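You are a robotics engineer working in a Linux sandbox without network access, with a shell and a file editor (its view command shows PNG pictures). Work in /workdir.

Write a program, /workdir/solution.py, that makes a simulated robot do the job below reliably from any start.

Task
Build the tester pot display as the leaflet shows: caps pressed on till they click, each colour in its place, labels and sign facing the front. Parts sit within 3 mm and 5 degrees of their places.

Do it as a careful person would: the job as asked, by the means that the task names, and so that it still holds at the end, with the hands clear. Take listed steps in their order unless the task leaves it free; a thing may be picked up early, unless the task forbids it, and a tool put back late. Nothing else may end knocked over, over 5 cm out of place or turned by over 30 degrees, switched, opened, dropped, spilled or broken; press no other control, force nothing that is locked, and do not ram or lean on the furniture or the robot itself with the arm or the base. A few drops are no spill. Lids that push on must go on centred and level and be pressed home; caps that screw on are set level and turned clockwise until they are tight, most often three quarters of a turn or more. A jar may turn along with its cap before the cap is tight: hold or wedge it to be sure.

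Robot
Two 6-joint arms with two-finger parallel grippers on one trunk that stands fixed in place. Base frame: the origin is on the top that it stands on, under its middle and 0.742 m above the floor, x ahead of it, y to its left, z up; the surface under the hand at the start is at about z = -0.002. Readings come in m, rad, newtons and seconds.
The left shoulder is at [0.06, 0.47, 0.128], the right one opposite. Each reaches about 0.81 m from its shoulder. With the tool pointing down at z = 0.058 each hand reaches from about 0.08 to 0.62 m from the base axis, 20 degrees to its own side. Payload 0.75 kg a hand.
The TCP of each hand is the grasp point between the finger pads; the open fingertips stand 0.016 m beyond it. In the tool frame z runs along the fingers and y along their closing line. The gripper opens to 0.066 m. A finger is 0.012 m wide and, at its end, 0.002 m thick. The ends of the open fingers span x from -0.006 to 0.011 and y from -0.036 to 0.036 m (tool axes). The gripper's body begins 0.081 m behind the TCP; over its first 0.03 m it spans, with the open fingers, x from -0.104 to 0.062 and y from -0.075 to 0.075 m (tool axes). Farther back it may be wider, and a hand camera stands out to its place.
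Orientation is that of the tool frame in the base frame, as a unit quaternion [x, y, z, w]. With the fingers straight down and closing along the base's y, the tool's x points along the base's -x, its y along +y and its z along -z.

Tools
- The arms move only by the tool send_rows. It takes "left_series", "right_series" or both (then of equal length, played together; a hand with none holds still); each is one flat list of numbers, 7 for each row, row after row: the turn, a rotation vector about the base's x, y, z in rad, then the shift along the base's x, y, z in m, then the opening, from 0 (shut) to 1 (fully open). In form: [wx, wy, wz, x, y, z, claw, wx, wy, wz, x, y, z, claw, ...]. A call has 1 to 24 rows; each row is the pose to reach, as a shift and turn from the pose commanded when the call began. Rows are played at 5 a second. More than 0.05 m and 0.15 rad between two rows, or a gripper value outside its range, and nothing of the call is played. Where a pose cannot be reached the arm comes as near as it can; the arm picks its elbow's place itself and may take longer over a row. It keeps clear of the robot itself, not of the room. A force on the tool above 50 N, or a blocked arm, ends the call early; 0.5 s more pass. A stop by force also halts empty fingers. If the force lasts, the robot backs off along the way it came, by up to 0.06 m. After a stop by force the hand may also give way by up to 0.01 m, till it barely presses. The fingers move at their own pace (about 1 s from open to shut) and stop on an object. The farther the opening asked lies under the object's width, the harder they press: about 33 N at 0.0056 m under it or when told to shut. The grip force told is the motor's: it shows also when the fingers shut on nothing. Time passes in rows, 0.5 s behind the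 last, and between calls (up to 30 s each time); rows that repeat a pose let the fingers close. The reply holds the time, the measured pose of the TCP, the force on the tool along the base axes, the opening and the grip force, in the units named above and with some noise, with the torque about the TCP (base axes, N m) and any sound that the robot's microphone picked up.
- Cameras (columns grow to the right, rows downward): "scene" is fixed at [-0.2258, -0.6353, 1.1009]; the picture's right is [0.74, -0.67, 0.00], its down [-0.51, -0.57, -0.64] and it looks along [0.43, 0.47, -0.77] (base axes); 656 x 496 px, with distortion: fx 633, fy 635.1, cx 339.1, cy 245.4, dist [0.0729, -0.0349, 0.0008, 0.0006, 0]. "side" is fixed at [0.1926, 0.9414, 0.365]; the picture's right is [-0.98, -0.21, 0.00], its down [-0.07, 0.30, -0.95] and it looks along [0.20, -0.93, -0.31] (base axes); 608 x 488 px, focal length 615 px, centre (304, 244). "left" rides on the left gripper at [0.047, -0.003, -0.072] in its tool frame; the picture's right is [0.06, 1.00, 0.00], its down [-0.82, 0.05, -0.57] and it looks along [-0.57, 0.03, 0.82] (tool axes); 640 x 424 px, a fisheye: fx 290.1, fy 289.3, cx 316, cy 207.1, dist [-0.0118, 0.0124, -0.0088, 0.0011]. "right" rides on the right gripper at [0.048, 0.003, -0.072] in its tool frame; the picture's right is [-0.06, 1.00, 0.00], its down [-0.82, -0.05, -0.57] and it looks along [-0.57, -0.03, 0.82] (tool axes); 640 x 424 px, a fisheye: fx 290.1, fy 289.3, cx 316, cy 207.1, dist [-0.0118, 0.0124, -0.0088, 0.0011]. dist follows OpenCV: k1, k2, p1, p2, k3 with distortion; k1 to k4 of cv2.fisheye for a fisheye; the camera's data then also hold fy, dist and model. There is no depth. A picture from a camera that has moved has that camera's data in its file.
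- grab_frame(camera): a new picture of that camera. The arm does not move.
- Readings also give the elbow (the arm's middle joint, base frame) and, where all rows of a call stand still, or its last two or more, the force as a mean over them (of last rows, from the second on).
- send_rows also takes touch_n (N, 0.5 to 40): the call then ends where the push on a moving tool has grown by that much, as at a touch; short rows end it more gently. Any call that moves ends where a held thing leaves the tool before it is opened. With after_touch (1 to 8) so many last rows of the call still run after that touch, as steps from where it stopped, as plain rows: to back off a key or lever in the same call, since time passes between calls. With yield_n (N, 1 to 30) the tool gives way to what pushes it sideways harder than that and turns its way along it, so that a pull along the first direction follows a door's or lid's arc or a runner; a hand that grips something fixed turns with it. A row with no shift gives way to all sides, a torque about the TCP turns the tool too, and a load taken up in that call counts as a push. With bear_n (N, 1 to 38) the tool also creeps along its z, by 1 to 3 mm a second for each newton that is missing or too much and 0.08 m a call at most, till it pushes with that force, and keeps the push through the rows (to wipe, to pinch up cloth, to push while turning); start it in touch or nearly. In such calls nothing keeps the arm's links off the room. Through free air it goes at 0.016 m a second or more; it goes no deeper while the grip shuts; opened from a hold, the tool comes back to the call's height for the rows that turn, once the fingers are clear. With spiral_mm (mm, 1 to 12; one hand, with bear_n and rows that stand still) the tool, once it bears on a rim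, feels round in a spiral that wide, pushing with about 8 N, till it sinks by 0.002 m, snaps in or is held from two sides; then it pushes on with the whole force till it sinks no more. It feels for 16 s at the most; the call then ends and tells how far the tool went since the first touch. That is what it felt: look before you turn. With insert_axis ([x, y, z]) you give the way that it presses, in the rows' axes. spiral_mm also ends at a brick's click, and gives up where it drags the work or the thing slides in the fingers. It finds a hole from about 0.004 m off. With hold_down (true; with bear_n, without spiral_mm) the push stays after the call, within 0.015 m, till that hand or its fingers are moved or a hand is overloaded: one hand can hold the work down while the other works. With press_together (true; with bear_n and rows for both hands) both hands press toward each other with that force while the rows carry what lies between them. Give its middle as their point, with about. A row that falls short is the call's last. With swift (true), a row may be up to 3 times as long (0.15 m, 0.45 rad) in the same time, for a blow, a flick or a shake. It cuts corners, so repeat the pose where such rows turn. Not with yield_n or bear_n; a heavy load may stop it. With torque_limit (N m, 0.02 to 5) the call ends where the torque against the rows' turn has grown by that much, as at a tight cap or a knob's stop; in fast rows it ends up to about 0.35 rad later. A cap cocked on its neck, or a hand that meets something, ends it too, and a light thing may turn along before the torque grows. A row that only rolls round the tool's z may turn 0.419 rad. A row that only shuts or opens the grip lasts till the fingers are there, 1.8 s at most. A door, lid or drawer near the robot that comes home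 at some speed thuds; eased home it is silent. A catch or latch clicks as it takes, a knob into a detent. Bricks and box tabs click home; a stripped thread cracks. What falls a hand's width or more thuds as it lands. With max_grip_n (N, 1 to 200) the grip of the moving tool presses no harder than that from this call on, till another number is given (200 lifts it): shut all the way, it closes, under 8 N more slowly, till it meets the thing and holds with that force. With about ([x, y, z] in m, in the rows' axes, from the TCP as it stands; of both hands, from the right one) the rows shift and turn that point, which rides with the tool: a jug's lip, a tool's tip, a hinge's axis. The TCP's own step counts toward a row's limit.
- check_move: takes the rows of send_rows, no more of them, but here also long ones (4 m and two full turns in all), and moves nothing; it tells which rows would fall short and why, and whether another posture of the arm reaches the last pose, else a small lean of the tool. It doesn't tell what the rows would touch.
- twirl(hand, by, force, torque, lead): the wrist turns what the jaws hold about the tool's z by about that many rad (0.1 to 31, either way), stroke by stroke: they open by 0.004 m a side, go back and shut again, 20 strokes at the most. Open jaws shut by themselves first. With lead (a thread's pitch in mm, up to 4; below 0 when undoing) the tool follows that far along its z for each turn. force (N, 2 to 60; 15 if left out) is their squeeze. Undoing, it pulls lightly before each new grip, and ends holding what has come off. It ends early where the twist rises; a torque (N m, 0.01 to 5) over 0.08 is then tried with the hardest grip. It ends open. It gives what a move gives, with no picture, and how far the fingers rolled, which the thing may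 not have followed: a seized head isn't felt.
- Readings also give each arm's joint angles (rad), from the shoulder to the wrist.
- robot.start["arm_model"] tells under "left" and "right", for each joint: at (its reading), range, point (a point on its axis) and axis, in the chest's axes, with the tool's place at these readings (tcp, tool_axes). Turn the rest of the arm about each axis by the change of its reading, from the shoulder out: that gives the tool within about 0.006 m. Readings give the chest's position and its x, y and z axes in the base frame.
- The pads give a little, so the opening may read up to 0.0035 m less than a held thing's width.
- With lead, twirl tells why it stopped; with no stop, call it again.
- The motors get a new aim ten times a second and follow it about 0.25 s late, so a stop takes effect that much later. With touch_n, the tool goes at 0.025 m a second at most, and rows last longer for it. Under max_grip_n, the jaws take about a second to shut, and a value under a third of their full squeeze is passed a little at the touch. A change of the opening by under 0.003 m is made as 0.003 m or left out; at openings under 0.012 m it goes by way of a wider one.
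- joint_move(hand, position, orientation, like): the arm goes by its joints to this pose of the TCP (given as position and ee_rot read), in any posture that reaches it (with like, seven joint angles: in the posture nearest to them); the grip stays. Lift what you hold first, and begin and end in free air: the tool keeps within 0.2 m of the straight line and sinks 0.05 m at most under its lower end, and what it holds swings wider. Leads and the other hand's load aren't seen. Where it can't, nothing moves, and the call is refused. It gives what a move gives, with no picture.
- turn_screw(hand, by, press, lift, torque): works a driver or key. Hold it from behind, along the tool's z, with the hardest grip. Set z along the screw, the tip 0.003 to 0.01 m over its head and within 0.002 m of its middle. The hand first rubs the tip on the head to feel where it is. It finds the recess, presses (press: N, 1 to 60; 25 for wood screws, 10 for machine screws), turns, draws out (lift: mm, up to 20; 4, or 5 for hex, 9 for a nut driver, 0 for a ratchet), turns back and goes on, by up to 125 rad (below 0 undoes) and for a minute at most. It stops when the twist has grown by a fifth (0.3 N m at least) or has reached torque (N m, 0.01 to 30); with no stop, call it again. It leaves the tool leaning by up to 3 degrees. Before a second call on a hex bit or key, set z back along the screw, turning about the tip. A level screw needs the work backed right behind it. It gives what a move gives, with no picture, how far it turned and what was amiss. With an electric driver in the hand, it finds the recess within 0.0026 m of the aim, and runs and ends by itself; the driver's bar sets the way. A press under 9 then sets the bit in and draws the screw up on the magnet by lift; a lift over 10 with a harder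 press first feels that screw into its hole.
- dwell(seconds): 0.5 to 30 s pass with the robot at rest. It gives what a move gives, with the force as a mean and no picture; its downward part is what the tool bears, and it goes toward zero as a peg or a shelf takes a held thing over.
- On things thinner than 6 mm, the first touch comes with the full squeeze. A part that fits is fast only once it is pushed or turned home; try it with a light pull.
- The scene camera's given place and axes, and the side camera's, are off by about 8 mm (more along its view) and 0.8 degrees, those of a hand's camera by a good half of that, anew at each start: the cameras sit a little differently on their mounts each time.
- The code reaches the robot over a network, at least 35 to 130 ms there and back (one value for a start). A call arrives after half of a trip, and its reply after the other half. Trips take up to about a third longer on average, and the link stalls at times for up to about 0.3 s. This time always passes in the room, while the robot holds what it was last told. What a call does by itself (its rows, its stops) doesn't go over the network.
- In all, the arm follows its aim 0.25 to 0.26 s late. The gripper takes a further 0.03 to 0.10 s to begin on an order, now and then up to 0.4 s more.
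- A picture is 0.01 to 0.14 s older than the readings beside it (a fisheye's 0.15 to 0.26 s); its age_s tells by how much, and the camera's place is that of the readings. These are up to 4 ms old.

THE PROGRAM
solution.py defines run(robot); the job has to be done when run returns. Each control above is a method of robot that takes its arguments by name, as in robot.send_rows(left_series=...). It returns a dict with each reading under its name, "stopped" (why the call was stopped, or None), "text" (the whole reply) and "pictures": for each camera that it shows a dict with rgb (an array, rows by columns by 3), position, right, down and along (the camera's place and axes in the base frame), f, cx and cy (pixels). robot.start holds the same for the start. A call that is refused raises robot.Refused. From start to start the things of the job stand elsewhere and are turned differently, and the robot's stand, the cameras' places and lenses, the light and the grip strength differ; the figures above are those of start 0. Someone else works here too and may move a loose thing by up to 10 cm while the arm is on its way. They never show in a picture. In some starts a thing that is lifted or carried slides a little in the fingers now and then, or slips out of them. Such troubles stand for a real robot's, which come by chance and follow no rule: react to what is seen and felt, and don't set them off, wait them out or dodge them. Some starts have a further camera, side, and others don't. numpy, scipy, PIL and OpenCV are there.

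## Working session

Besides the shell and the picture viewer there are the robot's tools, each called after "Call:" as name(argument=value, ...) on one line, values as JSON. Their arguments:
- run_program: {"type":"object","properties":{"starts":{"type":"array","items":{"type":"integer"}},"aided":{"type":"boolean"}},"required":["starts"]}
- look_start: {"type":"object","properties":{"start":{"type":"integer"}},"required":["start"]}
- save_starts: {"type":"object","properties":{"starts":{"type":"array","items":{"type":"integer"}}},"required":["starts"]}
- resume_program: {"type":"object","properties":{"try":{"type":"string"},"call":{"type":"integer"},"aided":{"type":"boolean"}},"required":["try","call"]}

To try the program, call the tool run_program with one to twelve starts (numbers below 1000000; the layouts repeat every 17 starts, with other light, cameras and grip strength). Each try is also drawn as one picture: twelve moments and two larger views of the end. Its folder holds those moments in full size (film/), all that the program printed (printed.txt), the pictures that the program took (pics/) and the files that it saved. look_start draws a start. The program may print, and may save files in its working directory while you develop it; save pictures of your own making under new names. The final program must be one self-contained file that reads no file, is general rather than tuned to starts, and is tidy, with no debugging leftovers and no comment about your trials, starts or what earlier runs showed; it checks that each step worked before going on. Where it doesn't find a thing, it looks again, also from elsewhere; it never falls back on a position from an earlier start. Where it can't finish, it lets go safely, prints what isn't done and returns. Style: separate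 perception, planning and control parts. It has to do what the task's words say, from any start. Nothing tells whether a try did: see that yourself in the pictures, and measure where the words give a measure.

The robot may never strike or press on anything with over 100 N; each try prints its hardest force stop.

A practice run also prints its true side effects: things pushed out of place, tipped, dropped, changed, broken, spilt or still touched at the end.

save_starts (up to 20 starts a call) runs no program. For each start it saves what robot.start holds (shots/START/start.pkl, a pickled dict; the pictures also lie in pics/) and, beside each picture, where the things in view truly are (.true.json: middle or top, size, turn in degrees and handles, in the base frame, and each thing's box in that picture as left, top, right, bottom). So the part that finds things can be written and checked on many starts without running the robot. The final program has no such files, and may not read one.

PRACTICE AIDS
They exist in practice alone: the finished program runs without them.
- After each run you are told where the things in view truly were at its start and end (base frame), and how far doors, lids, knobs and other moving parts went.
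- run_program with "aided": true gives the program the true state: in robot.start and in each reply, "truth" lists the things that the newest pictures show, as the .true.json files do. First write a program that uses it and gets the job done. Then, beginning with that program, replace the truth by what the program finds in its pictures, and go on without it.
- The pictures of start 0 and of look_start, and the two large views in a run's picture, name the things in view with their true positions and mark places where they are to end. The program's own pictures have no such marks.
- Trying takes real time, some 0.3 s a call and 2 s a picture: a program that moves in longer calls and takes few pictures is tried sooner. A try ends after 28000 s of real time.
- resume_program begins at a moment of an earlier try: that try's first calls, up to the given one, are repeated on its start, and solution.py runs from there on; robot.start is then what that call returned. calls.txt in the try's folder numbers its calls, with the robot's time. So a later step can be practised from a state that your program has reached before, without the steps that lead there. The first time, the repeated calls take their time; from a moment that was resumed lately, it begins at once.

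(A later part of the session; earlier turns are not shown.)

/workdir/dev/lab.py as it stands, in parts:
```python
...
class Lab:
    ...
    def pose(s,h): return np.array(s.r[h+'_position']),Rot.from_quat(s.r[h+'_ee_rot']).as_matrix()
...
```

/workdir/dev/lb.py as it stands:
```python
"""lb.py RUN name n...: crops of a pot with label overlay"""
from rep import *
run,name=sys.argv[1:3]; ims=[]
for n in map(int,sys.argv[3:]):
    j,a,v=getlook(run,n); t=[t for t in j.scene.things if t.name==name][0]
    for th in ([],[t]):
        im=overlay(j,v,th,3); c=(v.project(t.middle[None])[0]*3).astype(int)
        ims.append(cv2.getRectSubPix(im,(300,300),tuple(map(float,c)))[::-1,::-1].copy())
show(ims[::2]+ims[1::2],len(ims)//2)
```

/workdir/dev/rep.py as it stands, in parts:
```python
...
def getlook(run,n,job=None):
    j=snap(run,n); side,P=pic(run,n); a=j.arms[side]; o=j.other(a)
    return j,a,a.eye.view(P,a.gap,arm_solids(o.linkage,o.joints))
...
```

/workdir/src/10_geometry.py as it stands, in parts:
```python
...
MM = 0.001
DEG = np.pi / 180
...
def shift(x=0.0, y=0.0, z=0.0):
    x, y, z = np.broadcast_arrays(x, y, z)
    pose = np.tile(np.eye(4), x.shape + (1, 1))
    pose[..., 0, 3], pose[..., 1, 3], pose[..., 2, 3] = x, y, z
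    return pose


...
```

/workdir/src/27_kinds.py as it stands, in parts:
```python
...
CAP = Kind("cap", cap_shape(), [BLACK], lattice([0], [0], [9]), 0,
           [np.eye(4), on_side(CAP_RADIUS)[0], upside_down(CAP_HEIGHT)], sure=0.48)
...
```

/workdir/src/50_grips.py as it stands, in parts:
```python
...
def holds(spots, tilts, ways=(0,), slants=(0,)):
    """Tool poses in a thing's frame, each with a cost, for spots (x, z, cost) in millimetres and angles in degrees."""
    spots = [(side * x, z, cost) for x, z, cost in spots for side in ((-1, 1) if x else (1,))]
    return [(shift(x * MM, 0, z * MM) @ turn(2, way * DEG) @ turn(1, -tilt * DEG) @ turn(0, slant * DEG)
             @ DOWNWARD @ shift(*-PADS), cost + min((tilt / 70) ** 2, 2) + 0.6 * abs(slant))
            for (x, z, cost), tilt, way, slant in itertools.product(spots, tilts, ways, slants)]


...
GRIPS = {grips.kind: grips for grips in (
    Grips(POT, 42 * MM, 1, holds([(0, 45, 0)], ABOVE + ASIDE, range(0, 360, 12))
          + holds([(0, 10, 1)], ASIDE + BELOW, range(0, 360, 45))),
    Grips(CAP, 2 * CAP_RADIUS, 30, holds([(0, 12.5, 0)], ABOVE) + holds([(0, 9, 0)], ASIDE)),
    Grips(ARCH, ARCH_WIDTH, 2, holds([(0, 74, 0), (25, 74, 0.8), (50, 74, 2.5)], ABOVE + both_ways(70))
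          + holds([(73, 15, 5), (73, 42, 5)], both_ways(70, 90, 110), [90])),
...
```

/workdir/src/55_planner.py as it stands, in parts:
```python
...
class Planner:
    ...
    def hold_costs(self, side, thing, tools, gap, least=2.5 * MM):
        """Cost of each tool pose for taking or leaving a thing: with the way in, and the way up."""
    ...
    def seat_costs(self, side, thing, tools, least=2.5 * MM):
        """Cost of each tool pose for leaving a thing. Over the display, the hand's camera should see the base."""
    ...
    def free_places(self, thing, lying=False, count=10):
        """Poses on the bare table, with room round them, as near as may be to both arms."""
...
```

Call:
run_program(starts=[17,18,19,20,21,22,23,24,26,28,30,32], aided=true)

```text
start 17: the program ran to its end; ended at 1280 s after 992 calls; force stops 0; side effects: none; picture: runs/036_start17/film.png
truly, at the start (base frame, m): display base middle [0.322, 0.087, 0.011], turned -98.0 degrees; short post middle [0.143, -0.366, 0.036], turned 31.0 degrees; short post middle [0.473, -0.056, 0.036], turned 98.0 degrees; long post middle [0.355, -0.324, 0.069], turned -112.0 degrees; long post middle [0.411, -0.346, 0.069], turned -112.0 degrees; long shelf middle [0.324, -0.128, 0.003], turned 170.0 degrees; short shelf middle [0.303, -0.21, 0.003], turned -8.0 degrees; sign arch middle [0.545, 0.35, 0.046], turned -100.0 degrees; header sign middle [0.621, -0.274, 0.038], turned -107.0 degrees; red tester pot middle [0.409, 0.379, 0.024], turned 64.0 degrees; orange tester pot middle [0.49, 0.446, 0.024], turned -126.0 degrees; yellow tester pot middle [0.177, 0.186, 0.024], turned -88.0 degrees; green tester pot middle [0.407, 0.455, 0.024], turned -134.0 degrees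; teal tester pot middle [0.293, 0.471, 0.024], turned -67.0 degrees; blue tester pot middle [0.518, 0.142, 0.024], turned -165.0 degrees; purple tester pot middle [0.226, 0.288, 0.024], turned -66.0 degrees
truly, at the end (base frame, m): display base middle [0.322, 0.087, 0.011], turned -98.0 degrees; short post middle [0.311, -0.018, 0.046], turned -42.0 degrees; short post middle [0.341, 0.19, 0.046], turned 132.0 degrees; long post middle [0.399, 0.149, 0.074], turned 50.0 degrees; long post middle [0.379, 0.004, 0.074], turned 64.0 degrees; long shelf middle [0.326, 0.086, 0.069], turned 82.0 degrees; short shelf middle [0.389, 0.077, 0.119], turned -98.0 degrees; sign arch middle [0.389, 0.076, 0.164], turned -98.0 degrees; header sign middle [0.39, 0.077, 0.227], turned -98.0 degrees; red tester pot middle [0.276, 0.19, 0.044], turned -99.0 degrees; orange tester pot middle [0.266, 0.127, 0.044], turned -99.0 degrees; yellow tester pot middle [0.258, 0.063, 0.044], turned -97.0 degrees; green tester pot middle [0.249, 0.0, 0.044], turned -97.0 degrees; teal tester pot middle [0.335, 0.149, 0.094], turned -99.0 degrees; blue tester pot middle [0.325, 0.085, 0.094], turned -98.0 degrees; purple tester pot middle [0.317, 0.023, 0.094], turned -97.0 degrees
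The display is built.
cpu 64

start 18: the program ran to its end; ended at 1412 s after 1052 calls; force stops 0; side effects: none; picture: runs/036_start18/film.png
truly, at the start (base frame, m): display base middle [0.247, 0.014, 0.011], turned 95.0 degrees; short post middle [0.34, -0.42, 0.036], turned -58.0 degrees; short post middle [0.486, -0.403, 0.036], turned -17.0 degrees; long post middle [0.364, -0.358, 0.069], turned -89.0 degrees; long post middle [0.424, -0.357, 0.069], turned -89.0 degrees; long shelf middle [0.381, -0.195, 0.003], turned 0.0 degrees; short shelf middle [0.114, -0.248, 0.003], turned 171.0 degrees; sign arch middle [0.47, 0.319, 0.046], turned -89.0 degrees; header sign middle [0.557, -0.291, 0.038], turned -93.0 degrees; red tester pot middle [0.303, 0.326, 0.024], turned -68.0 degrees; orange tester pot middle [0.379, 0.399, 0.024], turned -114.0 degrees; yellow tester pot middle [0.102, 0.173, 0.024], turned 3.0 degrees; green tester pot middle [0.304, 0.392, 0.024], turned -86.0 degrees; teal tester pot middle [0.166, 0.33, 0.024], turned -81.0 degrees; blue tester pot middle [0.39, 0.178, 0.024], turned -162.0 degrees; purple tester pot middle [0.236, 0.246, 0.024], turned -111.0 degrees
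truly, at the end (base frame, m): display base middle [0.247, 0.014, 0.011], turned 95.0 degrees; short post middle [0.254, -0.091, 0.046], turned 2.0 degrees; short post middle [0.235, 0.118, 0.046], turned -173.0 degrees; long post middle [0.187, -0.066, 0.074], turned 6.0 degrees; long post middle [0.174, 0.08, 0.074], turned -19.0 degrees; long shelf middle [0.244, 0.013, 0.069], turned -85.0 degrees; short shelf middle [0.181, 0.007, 0.119], turned -85.0 degrees; sign arch middle [0.181, 0.007, 0.164], turned 95.0 degrees; header sign middle [0.182, 0.006, 0.227], turned 95.0 degrees; red tester pot middle [0.316, -0.075, 0.044], turned 95.0 degrees; orange tester pot middle [0.311, -0.013, 0.044], turned 96.0 degrees; yellow tester pot middle [0.305, 0.051, 0.044], turned 95.0 degrees; green tester pot middle [0.299, 0.115, 0.044], turned 96.0 degrees; teal tester pot middle [0.25, -0.051, 0.094], turned 94.0 degrees; blue tester pot middle [0.245, 0.013, 0.094], turned 95.0 degrees; purple tester pot middle [0.238, 0.077, 0.094], turned 96.0 degrees
Setback: the orange is not where it was.
The display is built.
cpu 69

start 19: the program ran to its end; ended at 1590 s after 1136 calls; force stops 0; side effects: none; picture: runs/036_start19/film.png
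truly, at the start (base frame, m): display base middle [0.372, -0.075, 0.009], turned -12.0 degrees; short post middle [0.185, -0.197, 0.035], turned -171.0 degrees; short post middle [0.494, -0.577, 0.035], turned 160.0 degrees; long post middle [0.326, -0.478, 0.067], turned -89.0 degrees; long post middle [0.386, -0.478, 0.067], turned -89.0 degrees; long shelf middle [0.376, -0.238, 0.001], turned 171.0 degrees; short shelf middle [0.272, -0.378, 0.001], turned -7.0 degrees; sign arch middle [0.5, 0.155, 0.044], turned -97.0 degrees; header sign middle [0.536, -0.446, 0.036], turned -63.0 degrees; red tester pot middle [0.351, 0.178, 0.022], turned -94.0 degrees; orange tester pot middle [0.446, 0.269, 0.022], turned -121.0 degrees; yellow tester pot middle [0.174, 0.02, 0.022], turned -85.0 degrees; green tester pot middle [0.362, 0.277, 0.022], turned -93.0 degrees; teal tester pot middle [0.192, 0.321, 0.022], turned 143.0 degrees; blue tester pot middle [0.422, 0.12, 0.022], turned -104.0 degrees; purple tester pot middle [0.267, 0.205, 0.022], turned 47.0 degrees
truly, at the end (base frame, m): display base middle [0.372, -0.075, 0.009], turned -12.0 degrees; short post middle [0.27, -0.051, 0.045], turned 154.0 degrees; short post middle [0.476, -0.093, 0.045], turned -45.0 degrees; long post middle [0.314, 0.005, 0.072], turned -5.0 degrees; long post middle [0.457, -0.025, 0.072], turned 174.0 degrees; long shelf middle [0.373, -0.072, 0.067], turned 168.0 degrees; short shelf middle [0.386, -0.009, 0.117], turned 168.0 degrees; sign arch middle [0.385, -0.009, 0.162], turned -11.0 degrees; header sign middle [0.385, -0.009, 0.225], turned -11.0 degrees; red tester pot middle [0.265, -0.114, 0.042], turned -11.0 degrees; orange tester pot middle [0.328,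 -0.127, 0.042], turned -11.0 degrees; yellow tester pot middle [0.392, -0.141, 0.042], turned -12.0 degrees; green tester pot middle [0.454, -0.153, 0.042], turned -11.0 degrees; teal tester pot middle [0.311, -0.058, 0.092], turned -12.0 degrees; blue tester pot middle [0.372, -0.072, 0.092], turned -10.0 degrees; purple tester pot middle [0.437, -0.085, 0.092], turned -10.0 degrees
Setback: the pink is not where it was.
The display is built.
cpu 73

start 20: the program ran to its end; ended at 1639 s after 1220 calls; force stops 0; side effects: none; picture: runs/036_start20/film.png
truly, at the start (base frame, m): display base middle [0.314, -0.048, 0.004], turned -177.0 degrees; short post middle [0.346, -0.474, 0.03], turned 70.0 degrees; short post middle [0.498, -0.223, 0.03], turned 19.0 degrees; long post middle [0.402, -0.4, 0.062], turned -91.0 degrees; long post middle [0.462, -0.402, 0.062], turned -91.0 degrees; long shelf middle [0.335, -0.23, -0.004], turned 11.0 degrees; short shelf middle [0.334, -0.318, -0.004], turned 5.0 degrees; sign arch middle [0.478, 0.279, 0.039], turned -86.0 degrees; header sign middle [0.589, -0.336, 0.031], turned -99.0 degrees; red tester pot middle [0.321, 0.255, 0.017], turned -41.0 degrees; orange tester pot middle [0.396, 0.366, 0.017], turned -113.0 degrees; yellow tester pot middle [0.153, 0.096, 0.017], turned 119.0 degrees; green tester pot middle [0.304, 0.358, 0.017], turned -15.0 degrees; teal tester pot middle [0.175, 0.347, 0.017], turned -77.0 degrees; blue tester pot middle [0.464, 0.126, 0.017], turned 49.0 degrees; purple tester pot middle [0.189, 0.269, 0.017], turned -67.0 degrees
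truly, at the end (base frame, m): display base middle [0.314, -0.048, 0.004], turned -177.0 degrees; short post middle [0.21, -0.056, 0.04], turned 73.0 degrees; short post middle [0.419, -0.046, 0.04], turned 22.0 degrees; long post middle [0.39, -0.112, 0.067], turned -83.0 degrees; long post middle [0.245, -0.118, 0.067], turned -88.0 degrees; long shelf middle [0.315, -0.051, 0.062], turned 3.0 degrees; short shelf middle [0.318, -0.115, 0.112], turned 3.0 degrees; sign arch middle [0.317, -0.115, 0.157], turned -178.0 degrees; header sign middle [0.316, -0.115, 0.22], turned -178.0 degrees; red tester pot middle [0.407, 0.017, 0.037], turned -179.0 degrees; orange tester pot middle [0.343, 0.014, 0.037], turned -177.0 degrees; yellow tester pot middle [0.28, 0.011, 0.037], turned -176.0 degrees; green tester pot middle [0.216, 0.007, 0.037], turned -177.0 degrees; teal tester pot middle [0.378, -0.048, 0.087], turned -177.0 degrees; blue tester pot middle [0.315, -0.051, 0.087], turned -177.0 degrees; purple tester pot middle [0.25, -0.053, 0.087], turned -176.0 degrees
Setback: the yellow is not where it was.
Setback: the left arm was stopped: stopped in row 6 (left hand): the held thing left the tool; the commanded pose is now the measured one.
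The display is built.
cpu 77

start 21: the program ran to its end; ended at 1335 s after 986 calls; force stops 0; side effects: none; picture: runs/036_start21/film.png
truly, at the start (base frame, m): display base middle [0.391, -0.112, 0.009], turned -75.0 degrees; short post middle [0.568, -0.556, 0.035], turned 172.0 degrees; short post middle [0.119, -0.307, 0.035], turned 75.0 degrees; long post middle [0.506, -0.522, 0.067], turned -86.0 degrees; long post middle [0.566, -0.518, 0.067], turned -86.0 degrees; long shelf middle [0.147, -0.157, 0.001], turned -120.0 degrees; short shelf middle [0.403, -0.35, 0.001], turned 5.0 degrees; sign arch middle [0.471, 0.179, 0.044], turned -84.0 degrees; header sign middle [0.673, -0.42, 0.036], turned -101.0 degrees; red tester pot middle [0.325, 0.167, 0.022], turned -75.0 degrees; orange tester pot middle [0.391, 0.245, 0.022], turned -127.0 degrees; yellow tester pot middle [0.251, 0.076, 0.022], turned -15.0 degrees; green tester pot middle [0.316, 0.243, 0.022], turned -110.0 degrees; teal tester pot middle [0.236, 0.226, 0.022], turned -47.0 degrees; blue tester pot middle [0.409, 0.085, 0.022], turned -117.0 degrees; purple tester pot middle [0.167, 0.097, 0.022], turned -38.0 degrees
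truly, at the end (base frame, m): display base middle [0.391, -0.112, 0.009], turned -75.0 degrees; short post middle [0.421, -0.212, 0.045], turned -120.0 degrees; short post middle [0.367, -0.009, 0.045], turned -37.0 degrees; long post middle [0.438, -0.024, 0.072], turned 3.0 degrees; long post middle [0.474, -0.165, 0.072], turned -81.0 degrees; long shelf middle [0.394, -0.111, 0.067], turned -75.0 degrees; short shelf middle [0.456, -0.094, 0.117], turned -75.0 degrees; sign arch middle [0.456, -0.093, 0.162], turned -76.0 degrees; header sign middle [0.455, -0.092, 0.225], turned -76.0 degrees; red tester pot middle [0.308, -0.035, 0.042], turned -76.0 degrees; orange tester pot middle [0.324, -0.097, 0.042], turned -76.0 degrees; yellow tester pot middle [0.341, -0.158, 0.042], turned -76.0 degrees; green tester pot middle [0.356, -0.219, 0.042], turned -75.0 degrees; teal tester pot middle [0.38, -0.049, 0.092], turned -76.0 degrees; blue tester pot middle [0.394, -0.111, 0.092], turned -76.0 degrees; purple tester pot middle [0.411, -0.172, 0.092], turned -76.0 degrees
The display is built.
cpu 64

start 22: the program ran to its end; ended at 1583 s after 1274 calls; force stops 0; side effects: none; picture: runs/036_start22/film.png
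truly, at the start (base frame, m): display base middle [0.331, -0.003, 0.004], turned 3.0 degrees; short post middle [0.2, -0.255, 0.029], turned 80.0 degrees; short post middle [0.356, -0.144, 0.029], turned 47.0 degrees; long post middle [0.338, -0.432, 0.062], turned -94.0 degrees; long post middle [0.397, -0.436, 0.062], turned -94.0 degrees; long shelf middle [0.386, -0.222, -0.004], turned -2.0 degrees; short shelf middle [0.284, -0.342, -0.004], turned 4.0 degrees; sign arch middle [0.456, 0.285, 0.039], turned -86.0 degrees; header sign middle [0.602, -0.353, 0.031], turned -59.0 degrees; red tester pot middle [0.295, 0.279, 0.017], turned -60.0 degrees; orange tester pot middle [0.371, 0.371, 0.017], turned -112.0 degrees; yellow tester pot middle [0.133, 0.081, 0.017], turned 131.0 degrees; green tester pot middle [0.305, 0.359, 0.017], turned -83.0 degrees; teal tester pot middle [0.147, 0.321, 0.017], turned -21.0 degrees; blue tester pot middle [0.381, 0.184, 0.017], turned -120.0 degrees; purple tester pot middle [0.233, 0.222, 0.017], turned -78.0 degrees
truly, at the end (base frame, m): display base middle [0.331, -0.003, 0.004], turned 3.0 degrees; short post middle [0.436, 0.007, 0.039], turned -73.0 degrees; short post middle [0.226, -0.006, 0.039], turned 50.0 degrees; long post middle [0.338, -0.432, 0.062], turned -94.0 degrees; long post middle [0.397, -0.436, 0.062], turned -94.0 degrees; long shelf middle [0.331, 0.0, 0.062], turned 3.0 degrees; short shelf middle [0.284, -0.342, -0.004], turned 4.0 degrees; sign arch middle [0.456, 0.285, 0.039], turned -86.0 degrees; header sign middle [0.602, -0.353, 0.031], turned -59.0 degrees; red tester pot middle [0.239, -0.069, 0.037], turned 3.0 degrees; orange tester pot middle [0.302, -0.066, 0.037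], turned 3.0 degrees; yellow tester pot middle [0.366, -0.063, 0.037], turned 3.0 degrees; green tester pot middle [0.43, -0.058, 0.037], turned 3.0 degrees; teal tester pot middle [0.147, 0.321, 0.017], turned -21.0 degrees; blue tester pot middle [0.381, 0.184, 0.017], turned -120.0 degrees; purple tester pot middle [0.233, 0.222, 0.017], turned -78.0 degrees
Setback: the cap is not where it was.
Setback: the cap could not be taken the right way.
Setback: the cap could not be taken the right way.
Setback: the cap could not be taken the right way.
Setback: the cap could not be taken the right way.
Setback: the cap could not be taken the right way.
Setback: the cap could not be taken the right way.
Not done: cap, teal, blue, purple, long post, long post, short shelf, pink, grey, arch, sign.
cpu 94

start 23: the program ran to its end; ended at 1318 s after 1012 calls; force stops 0; side effects: none; picture: runs/036_start23/film.png
truly, at the start (base frame, m): display base middle [0.382, 0.033, 0.008], turned -99.0 degrees; short post middle [0.431, -0.269, 0.034], turned 87.0 degrees; short post middle [0.183, -0.196, 0.034], turned 30.0 degrees; long post middle [0.408, -0.346, 0.066], turned -84.0 degrees; long post middle [0.468, -0.341, 0.066], turned -84.0 degrees; long shelf middle [0.203, 0.046, 0.0], turned -99.0 degrees; short shelf middle [0.315, -0.22, 0.0], turned -24.0 degrees; sign arch middle [0.505, 0.361, 0.043], turned -92.0 degrees; header sign middle [0.576, -0.292, 0.035], turned -78.0 degrees; red tester pot middle [0.354, 0.356, 0.021], turned -73.0 degrees; orange tester pot middle [0.43, 0.455, 0.021], turned -123.0 degrees; yellow tester pot middle [0.265, 0.237, 0.021], turned -119.0 degrees; green tester pot middle [0.356, 0.451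, 0.021], turned -116.0 degrees; teal tester pot middle [0.193, 0.361, 0.021], turned 157.0 degrees; blue tester pot middle [0.428, 0.265, 0.021], turned -15.0 degrees; purple tester pot middle [0.18, 0.269, 0.021], turned -86.0 degrees
truly, at the end (base frame, m): display base middle [0.382, 0.033, 0.008], turned -99.0 degrees; short post middle [0.369, -0.07, 0.043], turned 95.0 degrees; short post middle [0.402, 0.137, 0.043], turned 87.0 degrees; long post middle [0.437, -0.049, 0.071], turned -45.0 degrees; long post middle [0.46, 0.096, 0.071], turned 74.0 degrees; long shelf middle [0.386, 0.033, 0.066], turned -99.0 degrees; short shelf middle [0.448, 0.023, 0.116], turned -99.0 degrees; sign arch middle [0.448, 0.023, 0.161], turned 81.0 degrees; header sign middle [0.448, 0.024, 0.224], turned -99.0 degrees; red tester pot middle [0.337, 0.138, 0.041], turned -101.0 degrees; orange tester pot middle [0.328, 0.075, 0.041], turned -99.0 degrees; yellow tester pot middle [0.317, 0.013, 0.041], turned -99.0 degrees; green tester pot middle [0.306, -0.051, 0.041], turned -100.0 degrees; teal tester pot middle [0.396, 0.097, 0.091], turned -99.0 degrees; blue tester pot middle [0.385, 0.034, 0.091], turned -99.0 degrees; purple tester pot middle [0.376, -0.03, 0.091], turned -100.0 degrees
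The display is built.
cpu 66

start 24: the program ran to its end; ended at 1345 s after 1028 calls; force stops 0; side effects: none; picture: runs/036_start24/film.png
truly, at the start (base frame, m): display base middle [0.22, 0.061, 0.003], turned -158.0 degrees; short post middle [0.091, -0.156, 0.029], turned 21.0 degrees; short post middle [0.088, -0.277, 0.029], turned 142.0 degrees; long post middle [0.371, -0.325, 0.061], turned -80.0 degrees; long post middle [0.43, -0.315, 0.061], turned -80.0 degrees; long shelf middle [0.344, -0.129, -0.005], turned 6.0 degrees; short shelf middle [0.285, -0.232, -0.005], turned 5.0 degrees; sign arch middle [0.445, 0.364, 0.038], turned -87.0 degrees; header sign middle [0.611, -0.252, 0.03], turned -107.0 degrees; red tester pot middle [0.302, 0.352, 0.016], turned -46.0 degrees; orange tester pot middle [0.374, 0.456, 0.016], turned -109.0 degrees; yellow tester pot middle [0.231, 0.271, 0.016], turned -71.0 degrees; green tester pot middle [0.307, 0.431, 0.016], turned -103.0 degrees; teal tester pot middle [0.207, 0.425, 0.016], turned 32.0 degrees; blue tester pot middle [0.375, 0.282, 0.016], turned 45.0 degrees; purple tester pot middle [0.172, 0.34, 0.016], turned -61.0 degrees
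truly, at the end (base frame, m): display base middle [0.22, 0.061, 0.003], turned -158.0 degrees; short post middle [0.318, 0.098, 0.039], turned 44.0 degrees; short post middle [0.124, 0.018, 0.039], turned 80.0 degrees; long post middle [0.313, 0.027, 0.066], turned -43.0 degrees; long post middle [0.178, -0.029, 0.066], turned 16.0 degrees; long shelf middle [0.221, 0.059, 0.061], turned -157.0 degrees; short shelf middle [0.246, -0.001, 0.111], turned 23.0 degrees; sign arch middle [0.245, -0.001, 0.156], turned -157.0 degrees; header sign middle [0.245, -0.001, 0.219], turned -157.0 degrees; red tester pot middle [0.286, 0.154, 0.036], turned -158.0 degrees; orange tester pot middle [0.227, 0.129, 0.036], turned -158.0 degrees; yellow tester pot middle [0.168, 0.105, 0.036], turned -159.0 degrees; green tester pot middle [0.108, 0.08, 0.036], turned -158.0 degrees; teal tester pot middle [0.28, 0.083, 0.086], turned -158.0 degrees; blue tester pot middle [0.222, 0.059, 0.086], turned -157.0 degrees; purple tester pot middle [0.162, 0.034, 0.086], turned -159.0 degrees
Setback: the right arm was stopped: stopped in row 9 (right hand): the held thing left the tool; the commanded pose is now the measured one.
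The display is built.
cpu 71

start 26: the program ran to its end; ended at 1327 s after 1004 calls; force stops 0; side effects: none; picture: runs/036_start26/film.png
truly, at the start (base frame, m): display base middle [0.251, 0.027, 0.009], turned 170.0 degrees; short post middle [0.443, -0.484, 0.034], turned 93.0 degrees; short post middle [0.634, -0.348, 0.034], turned 5.0 degrees; long post middle [0.361, -0.41, 0.067], turned -93.0 degrees; long post middle [0.421, -0.414, 0.067], turned -93.0 degrees; long shelf middle [0.315, -0.189, 0.001], turned -28.0 degrees; short shelf middle [0.222, -0.307, 0.001], turned 173.0 degrees; sign arch middle [0.527, 0.246, 0.044], turned -94.0 degrees; header sign middle [0.548, -0.372, 0.036], turned -94.0 degrees; red tester pot middle [0.346, 0.254, 0.022], turned -81.0 degrees; orange tester pot middle [0.453, 0.339, 0.022], turned -148.0 degrees; yellow tester pot middle [0.25, 0.183, 0.022], turned -103.0 degrees; green tester pot middle [0.372, 0.356, 0.022], turned -85.0 degrees; teal tester pot middle [0.213, 0.352, 0.022], turned -80.0 degrees; blue tester pot middle [0.47, 0.079, 0.022], turned -134.0 degrees; purple tester pot middle [0.172, 0.25, 0.022], turned 113.0 degrees
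truly, at the end (base frame, m): display base middle [0.251, 0.027, 0.009], turned 170.0 degrees; short post middle [0.148, 0.043, 0.044], turned 94.0 degrees; short post middle [0.355, 0.006, 0.044], turned 54.0 degrees; long post middle [0.312, -0.052, 0.072], turned -16.0 degrees; long post middle [0.168, -0.026, 0.072], turned -89.0 degrees; long shelf middle [0.252, 0.024, 0.067], turned -10.0 degrees; short shelf middle [0.241, -0.04, 0.116], turned 170.0 degrees; sign arch middle [0.239, -0.039, 0.161], turned -10.0 degrees; header sign middle [0.24, -0.039, 0.224], turned 170.0 degrees; red tester pot middle [0.357, 0.07, 0.042], turned 169.0 degrees; orange tester pot middle [0.295, 0.082, 0.042], turned 169.0 degrees; yellow tester pot middle [0.232, 0.093, 0.042], turned 170.0 degrees; green tester pot middle [0.168, 0.104, 0.042], turned 168.0 degrees; teal tester pot middle [0.314, 0.013, 0.092], turned 169.0 degrees; blue tester pot middle [0.252, 0.024, 0.092], turned 169.0 degrees; purple tester pot middle [0.188, 0.035, 0.092], turned 170.0 degrees
The display is built.
cpu 109

start 28: the program ran to its end; ended at 1301 s after 1001 calls; force stops 0; side effects: none; picture: runs/036_start28/film.png
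truly, at the start (base frame, m): display base middle [0.405, -0.1, 0.004], turned -95.0 degrees; short post middle [0.477, -0.468, 0.029], turned 144.0 degrees; short post middle [0.153, -0.056, 0.029], turned 91.0 degrees; long post middle [0.338, -0.471, 0.062], turned -93.0 degrees; long post middle [0.397, -0.474, 0.062], turned -93.0 degrees; long shelf middle [0.229, -0.272, -0.004], turned -6.0 degrees; short shelf middle [0.312, -0.358, -0.004], turned -3.0 degrees; sign arch middle [0.518, 0.181, 0.039], turned -94.0 degrees; header sign middle [0.577, -0.462, 0.031], turned -107.0 degrees; red tester pot middle [0.361, 0.188, 0.017], turned -71.0 degrees; orange tester pot middle [0.45, 0.284, 0.017], turned -101.0 degrees; yellow tester pot middle [0.186, 0.062, 0.017], turned -49.0 degrees; green tester pot middle [0.386, 0.266, 0.017], turned -104.0 degrees; teal tester pot middle [0.18, 0.287, 0.017], turned -63.0 degrees; blue tester pot middle [0.459, 0.115, 0.017], turned -11.0 degrees; purple tester pot middle [0.269, 0.137, 0.017], turned -96.0 degrees
truly, at the end (base frame, m): display base middle [0.405, -0.1, 0.004], turned -95.0 degrees; short post middle [0.4, -0.205, 0.039], turned 144.0 degrees; short post middle [0.417, 0.005, 0.039], turned 116.0 degrees; long post middle [0.466, -0.179, 0.067], turned -17.0 degrees; long post middle [0.479, -0.032, 0.067], turned 115.0 degrees; long shelf middle [0.409, -0.1, 0.062], turned -95.0 degrees; short shelf middle [0.473, -0.106, 0.112], turned -95.0 degrees; sign arch middle [0.473, -0.106, 0.157], turned -95.0 degrees; header sign middle [0.472, -0.106, 0.22], turned -95.0 degrees; red tester pot middle [0.353, 0.001, 0.037], turned -95.0 degrees; orange tester pot middle [0.348, -0.064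, 0.037], turned -95.0 degrees; yellow tester pot middle [0.342, -0.127, 0.037], turned -95.0 degrees; green tester pot middle [0.337, -0.189, 0.037], turned -95.0 degrees; teal tester pot middle [0.414, -0.036, 0.087], turned -96.0 degrees; blue tester pot middle [0.409, -0.1, 0.087], turned -94.0 degrees; purple tester pot middle [0.404, -0.165, 0.087], turned -94.0 degrees
The display is built.
cpu 66

start 30: the program ran to its end; ended at 1367 s after 1014 calls; force stops 0; side effects: none; picture: runs/036_start30/film.png
truly, at the start (base frame, m): display base middle [0.294, -0.026, 0.005], turned -19.0 degrees; short post middle [0.138, -0.356, 0.03], turned -108.0 degrees; short post middle [0.401, -0.524, 0.03], turned 30.0 degrees; long post middle [0.361, -0.425, 0.063], turned -92.0 degrees; long post middle [0.421, -0.427, 0.063], turned -92.0 degrees; long shelf middle [0.259, -0.23, -0.003], turned -12.0 degrees; short shelf middle [0.287, -0.336, -0.003], turned -4.0 degrees; sign arch middle [0.466, 0.251, 0.04], turned -90.0 degrees; header sign middle [0.57, -0.397, 0.032], turned -91.0 degrees; red tester pot middle [0.318, 0.243, 0.018], turned -68.0 degrees; orange tester pot middle [0.389, 0.331, 0.018], turned -119.0 degrees; yellow tester pot middle [0.203, 0.174, 0.018], turned -54.0 degrees; green tester pot middle [0.322, 0.314, 0.018], turned -101.0 degrees; teal tester pot middle [0.176, 0.325, 0.018], turned -56.0 degrees; blue tester pot middle [0.384, 0.154, 0.018], turned -113.0 degrees; purple tester pot middle [0.112, 0.22, 0.018], turned -115.0 degrees
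truly, at the end (base frame, m): display base middle [0.294, -0.026, 0.005], turned -19.0 degrees; short post middle [0.196, 0.01, 0.04], turned -175.0 degrees; short post middle [0.394, -0.057, 0.04], turned 36.0 degrees; long post middle [0.247, 0.061, 0.068], turned -36.0 degrees; long post middle [0.385, 0.014, 0.068], turned 108.0 degrees; long shelf middle [0.295, -0.024, 0.063], turned -19.0 degrees; short shelf middle [0.316, 0.037, 0.113], turned 161.0 degrees; sign arch middle [0.315, 0.037, 0.158], turned 161.0 degrees; header sign middle [0.315, 0.037, 0.221], turned -19.0 degrees; red tester pot middle [0.183, -0.053, 0.038], turned -19.0 degrees; orange tester pot middle [0.244, -0.073, 0.038], turned -18.0 degrees; yellow tester pot middle [0.305, -0.095, 0.038], turned -18.0 degrees; green tester pot middle [0.366, -0.115, 0.038], turned -18.0 degrees; teal tester pot middle [0.235, -0.003, 0.088], turned -19.0 degrees; blue tester pot middle [0.295, -0.023, 0.088], turned -19.0 degrees; purple tester pot middle [0.356, -0.045, 0.088], turned -20.0 degrees
The display is built.
cpu 65

start 32: the program ran to its end; ended at 1410 s after 1028 calls; force stops 0; side effects: none; picture: runs/036_start32/film.png
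truly, at the start (base frame, m): display base middle [0.391, 0.046, 0.008], turned 91.0 degrees; short post middle [0.141, -0.285, 0.033], turned -140.0 degrees; short post middle [0.2, -0.234, 0.033], turned -160.0 degrees; long post middle [0.369, -0.335, 0.066], turned -80.0 degrees; long post middle [0.428, -0.324, 0.066], turned -80.0 degrees; long shelf middle [0.355, -0.177, 0.0], turned 6.0 degrees; short shelf middle [0.155, 0.007, 0.0], turned -61.0 degrees; sign arch middle [0.511, 0.336, 0.043], turned -92.0 degrees; header sign middle [0.585, -0.287, 0.035], turned -101.0 degrees; red tester pot middle [0.369, 0.346, 0.021], turned -85.0 degrees; orange tester pot middle [0.44, 0.43, 0.021], turned -111.0 degrees; yellow tester pot middle [0.194, 0.169, 0.021], turned -78.0 degrees; green tester pot middle [0.352, 0.434, 0.021], turned -9.0 degrees; teal tester pot middle [0.136, 0.33, 0.021], turned -53.0 degrees; blue tester pot middle [0.425, 0.244, 0.021], turned -121.0 degrees; purple tester pot middle [0.268, 0.262, 0.021], turned -98.0 degrees
truly, at the end (base frame, m): display base middle [0.391, 0.046, 0.008], turned 91.0 degrees; short post middle [0.386, 0.151, 0.043], turned 46.0 degrees; short post middle [0.39, -0.06, 0.043], turned -178.0 degrees; long post middle [0.326, -0.029, 0.071], turned -59.0 degrees; long post middle [0.323, 0.117, 0.071], turned -47.0 degrees; long shelf middle [0.389, 0.045, 0.066], turned -89.0 degrees; short shelf middle [0.325, 0.043, 0.116], turned -89.0 degrees; sign arch middle [0.325, 0.045, 0.161], turned 91.0 degrees; header sign middle [0.325, 0.044, 0.224], turned 91.0 degrees; red tester pot middle [0.455, -0.049, 0.041], turned 91.0 degrees; orange tester pot middle [0.452, 0.015, 0.041], turned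 91.0 degrees; yellow tester pot middle [0.451, 0.079, 0.041], turned 91.0 degrees; green tester pot middle [0.451, 0.142, 0.041], turned 91.0 degrees; teal tester pot middle [0.39, -0.019, 0.091], turned 91.0 degrees; blue tester pot middle [0.389, 0.045, 0.091], turned 91.0 degrees; purple tester pot middle [0.388, 0.11, 0.091], turned 92.0 degrees
The display is built.
cpu 66
```

```bash
cd /workdir; grep -B4 -A45 "SETBACK the cap is not" runs/036_start22/trace.txt | grep -v snapshot | cut -c1-170; grep -c "STEP cap" runs/036_start22/trace.txt; grep "STEP cap" runs/036_start22/trace.txt | head -12
```

```text
516 754s   bear [-0.1 -0.4 -0.3] [0.5 4.6 27.0]
521 759s STEP cap right 1.6   tilt 20
526 769s   track cap score 0.02 (0.07 0.03 0.00) moved [12.6 5.2 -0.0 -0.0 -0.0 -0.0]
526 769s SETBACK the cap is not where it was
540 790s   traces cap 0.63 [502.4 -396.4 -9.8] 0 0.63 [502.4 -396.3 -9.8] 0 0.61 [502.4 -396.4 6.2] 180
552 809s   traces cap 0.72 [502.5 -396.2 5.7] 180 0.72 [502.5 -396.2 5.7] 180 0.72 [502.5 -396.2 5.7] 180
552 809s STEP cap right 14.7 stage  tilt 145
556 819s   track cap score 0.69 (0.88 0.56 0.48) moved [-0.2 -0.3 0.1 0.5 -0.2 0.0]
560 823s   track cap score 0.71 (0.87 0.59 0.54) moved [-0.1 0.2 -0.7 0.2 -0.1 0.0]
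564 828s   gap 18.0 hold off [0.2 -0.8 -0.8 -0.1 0.2 -0.2]
571 839s   held 0.83 0.79 16 [-0.1 -0.0 0.2 -0.0 -0.1 -0.0] [-0.2 -0.0 0.1 -0.0 -1.1 -0.0] 
575 843s   held 0.83 0.81 16 [-0.1 0.0 0.1 -0.0 -0.1 -0.0] [-0.1 0.0 0.1 -0.0 -0.9 -0.0] 
576 844s   lower [1.2 -0.7 5.8] [2.1]
577 845s   lower [0.9 -0.1 3.0] [2.7]
578 845s   lower [0.3 0.3 1.4] [6.3]
579 846s   lower [0.3 0.3 1.4] [8.4]
581 847s   held 0.80 0.76 16 [0.3 0.0 -0.3 -0.0 0.2 -0.0] [0.3 0.0 -0.6 -0.0 -1.0 0.0] 
581 847s   height [1.5]
585 853s STEP cap right 14.9 stage  tilt 145
589 858s   track cap score 0.38 (0.90 0.54 0.12) moved [-0.2 -3.4 1.2 -0.7 0.0 0.0]
593 862s   track cap score 0.34 (0.87 0.51 0.09) moved [0.2 -0.1 -0.3 -2.6 0.6 0.0]
595 865s   gap 17.3 hold off [0.9 -0.7 -0.1 -1.0 0.1 -0.2]
601 871s   held 0.75 0.76 14 [0.2 -0.1 -0.4 -0.0 0.3 -0.0] [0.3 -0.1 -0.5 -0.0 0.7 -0.1] 
605 875s   held 0.81 0.73 14 [0.0 -0.0 -0.1 -0.0 0.1 -0.0] [-6.0 -0.2 10.8 0.1 -15.7 -0.1] 
606 876s   lower [-0.4 0.2 6.5] [1.1]
607 876s   lower [-0.2 -0.0 2.9] [1.7]
608 877s   lower [-0.3 0.1 0.4] [6.5]
610 878s   held 0.80 0.71 14 [0.3 0.0 -0.3 0.0 0.3 0.0] [-5.8 -0.1 10.4 0.1 -15.9 0.1] 
610 878s   height [0.7]
614 884s STEP cap right 17.0 stage  tilt 145
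618 889s   track cap score 0.40 (0.87 0.54 0.15) moved [0.3 6.5 -1.5 17.9 -2.0 0.3]
622 893s   track cap score 0.32 (0.86 0.51 0.06) moved [-0.2 -0.2 -0.4 -0.4 0.3 0.0]
624 895s   gap 17.0 hold off [-0.1 -0.5 0.4 -0.2 0.2 -0.2]
630 902s   held 0.81 0.80 13 [-0.0 0.0 -0.1 0.0 -0.0 0.0] [-0.0 0.0 -0.1 0.0 -0.3 0.1] 
634 906s   held 0.75 0.76 13 [0.0 0.1 -0.1 0.0 -0.0 0.0] [0.1 0.1 -0.2 0.0 -0.1 0.1] 
635 907s   lower [-0.8 0.9 6.5] [2.8]
636 908s   lower [0.2 -0.0 1.4] [1.2]
637 908s   lower [0.1 -0.6 0.2] [7.2]
639 910s   held 0.73 0.73 13 [0.1 0.0 -0.1 0.0 -0.0 0.0] [0.1 0.0 -0.1 0.0 0.0 0.0] 
639 910s   height [0.1]
643 915s STEP cap right 19.1 stage  tilt 145
647 920s   track cap score 0.38 (0.90 0.55 0.11) moved [-0.0 -1.3 1.6 -0.8 0.2 0.0]
651 924s   track cap score 0.32 (0.84 0.50 0.08) moved [0.0 -0.1 -0.7 1.3 -0.2 0.0]
653 926s   gap 17.7 hold off [1.0 0.6 0.5 0.2 -0.1 0.3]
659 933s   held 0.83 0.80 16 [0.2 0.1 -0.4 0.0 0.3 0.0] [0.2 0.0 -0.5 0.0 -0.9 0.1] 
663 936s   held 0.84 0.81 16 [0.0 0.0 -0.1 0.0 0.1 0.0] [-0.0 0.0 -0.2 0.0 -1.0 0.0] 
664 937s   lower [-1.2 -0.2 6.7] [2.5]
665 938s   lower [0.3 0.1 2.4] [1.8]
26
465 697s STEP cap right 1.0   tilt 0
521 759s STEP cap right 1.6   tilt 20
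552 809s STEP cap right 14.7 stage  tilt 145
585 853s STEP cap right 14.9 stage  tilt 145
614 884s STEP cap right 17.0 stage  tilt 145
643 915s STEP cap right 19.1 stage  tilt 145
674 947s STEP cap right 21.2 stage  tilt 145
703 978s STEP cap right 23.3 stage  tilt 145
733 1009s STEP cap right 25.4 stage  tilt 145
762 1040s STEP cap right 27.5 stage  tilt 145
794 1073s STEP cap right 29.6 stage  tilt 145
823 1104s STEP cap right 31.7 stage  tilt 145
```

```bash
cd /workdir/dev; sed -i 's/t=\[t for t in j.scene.things if t.name==name\]\[0\]/t=sorted([t for t in j.scene.things if t.name==name],key=lambda t:t.seat is not None)[0]/' lb.py; ls ../runs/036_start22/snap | grep -E "look05[4-9]" | tr '\n' ' '; python lb.py 036_start22 cap 548 552 560 589 593
```

```text
look0540.pkl look0544.pkl look0548.pkl look0552.pkl look0556.pkl look0560.pkl look0571.pkl look0575.pkl look0581.pkl look0589.pkl look0593.pkl 
```

View /workdir/view/a.png

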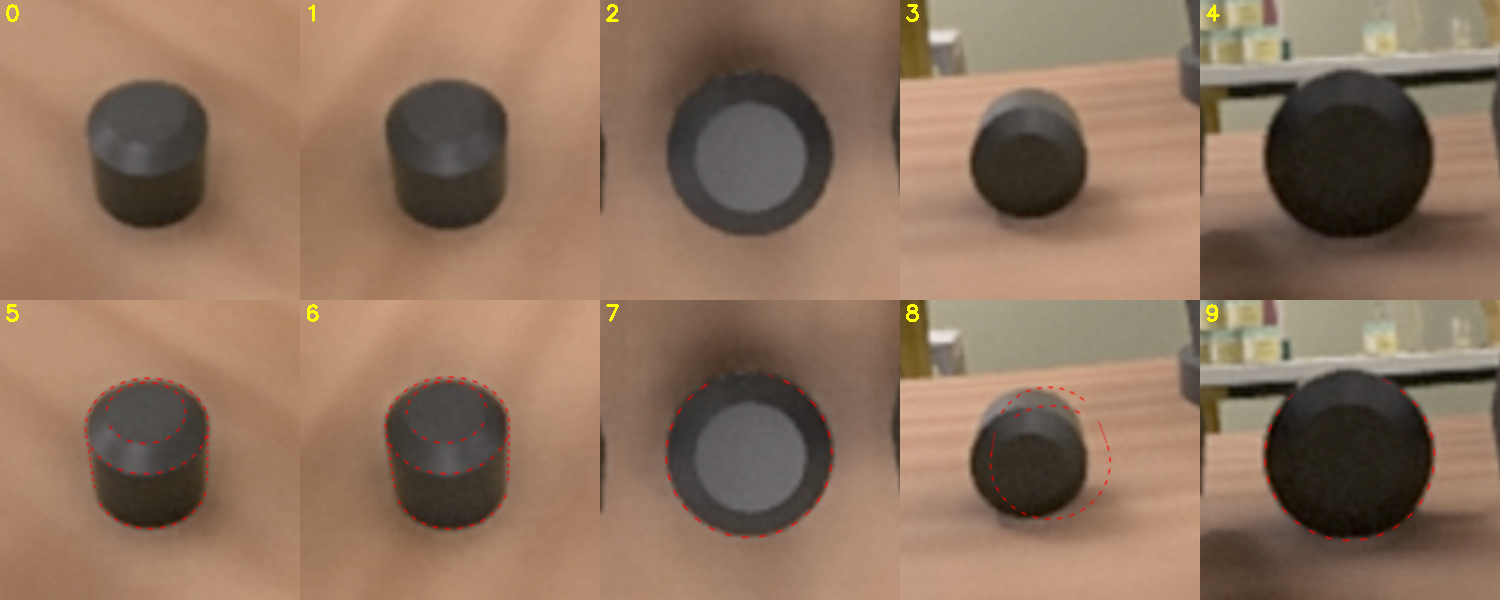

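```bash
cd /workdir/dev; cat > /tmp/t.py <<'EOF'
from rep import *
j,a,v=getlook('036_start22',589); t=[t for t in j.scene.things if t.name=='cap' and t.seat is None][0]; P=j.planner; g=GRIPS[CAP]
print(t.pose,j.scene.table)
tl=np.array([np.arctan2(h[0,2],-h[2,2])/DEG for h in g.holds[:,0]]); print('tilt',tl.round())
start=shift(z=2*MM)@t.pose; step=[s for s in j.steps if s not in j.placed][0]; goal=j.scene.base.pose@step.seat
for side in('left','right'):
    print(side,'start',fmt(P.hold_costs(side,t,start@g.holds,g.open_gap).min(1)))
    print(side,'end  ',fmt(P.seat_costs(side,t,goal@g.holds).min(1)))
    for lying in(False,True):
        pl=P.free_places(t,lying,4 if lying else 10); print(side,'lying',lying,fmt(P.hold_costs(side,t,pl[:,None,None]@g.holds,g.narrow_gap).min((0,2))))
EOF
PYTHONPATH=. python /tmp/t.py
```

```text
Traceback (most recent call last):
  File "/tmp/t.py", line 1, in <module>
    from rep import *
  File "/workdir/dev/rep.py", line 2, in <module>
    from pt import *
  File "/workdir/dev/pt.py", line 3, in <module>
    from load import load; load(globals())
                           ~~~~^^^^^^^^^^^
  File "/workdir/dev/load.py", line 6, in load
    if not any(s in f for s in skip): exec(compile(open(f).read(),f,'exec'),ns)
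                                      ~~~~^^^^^^^^^^^^^^^^^^^^^^^^^^^^^^^^^^^^^
  File "/workdir/src/10_geometry.py", line 11, in <module>
    import cv2
ModuleNotFoundError: No module named 'cv2'
```

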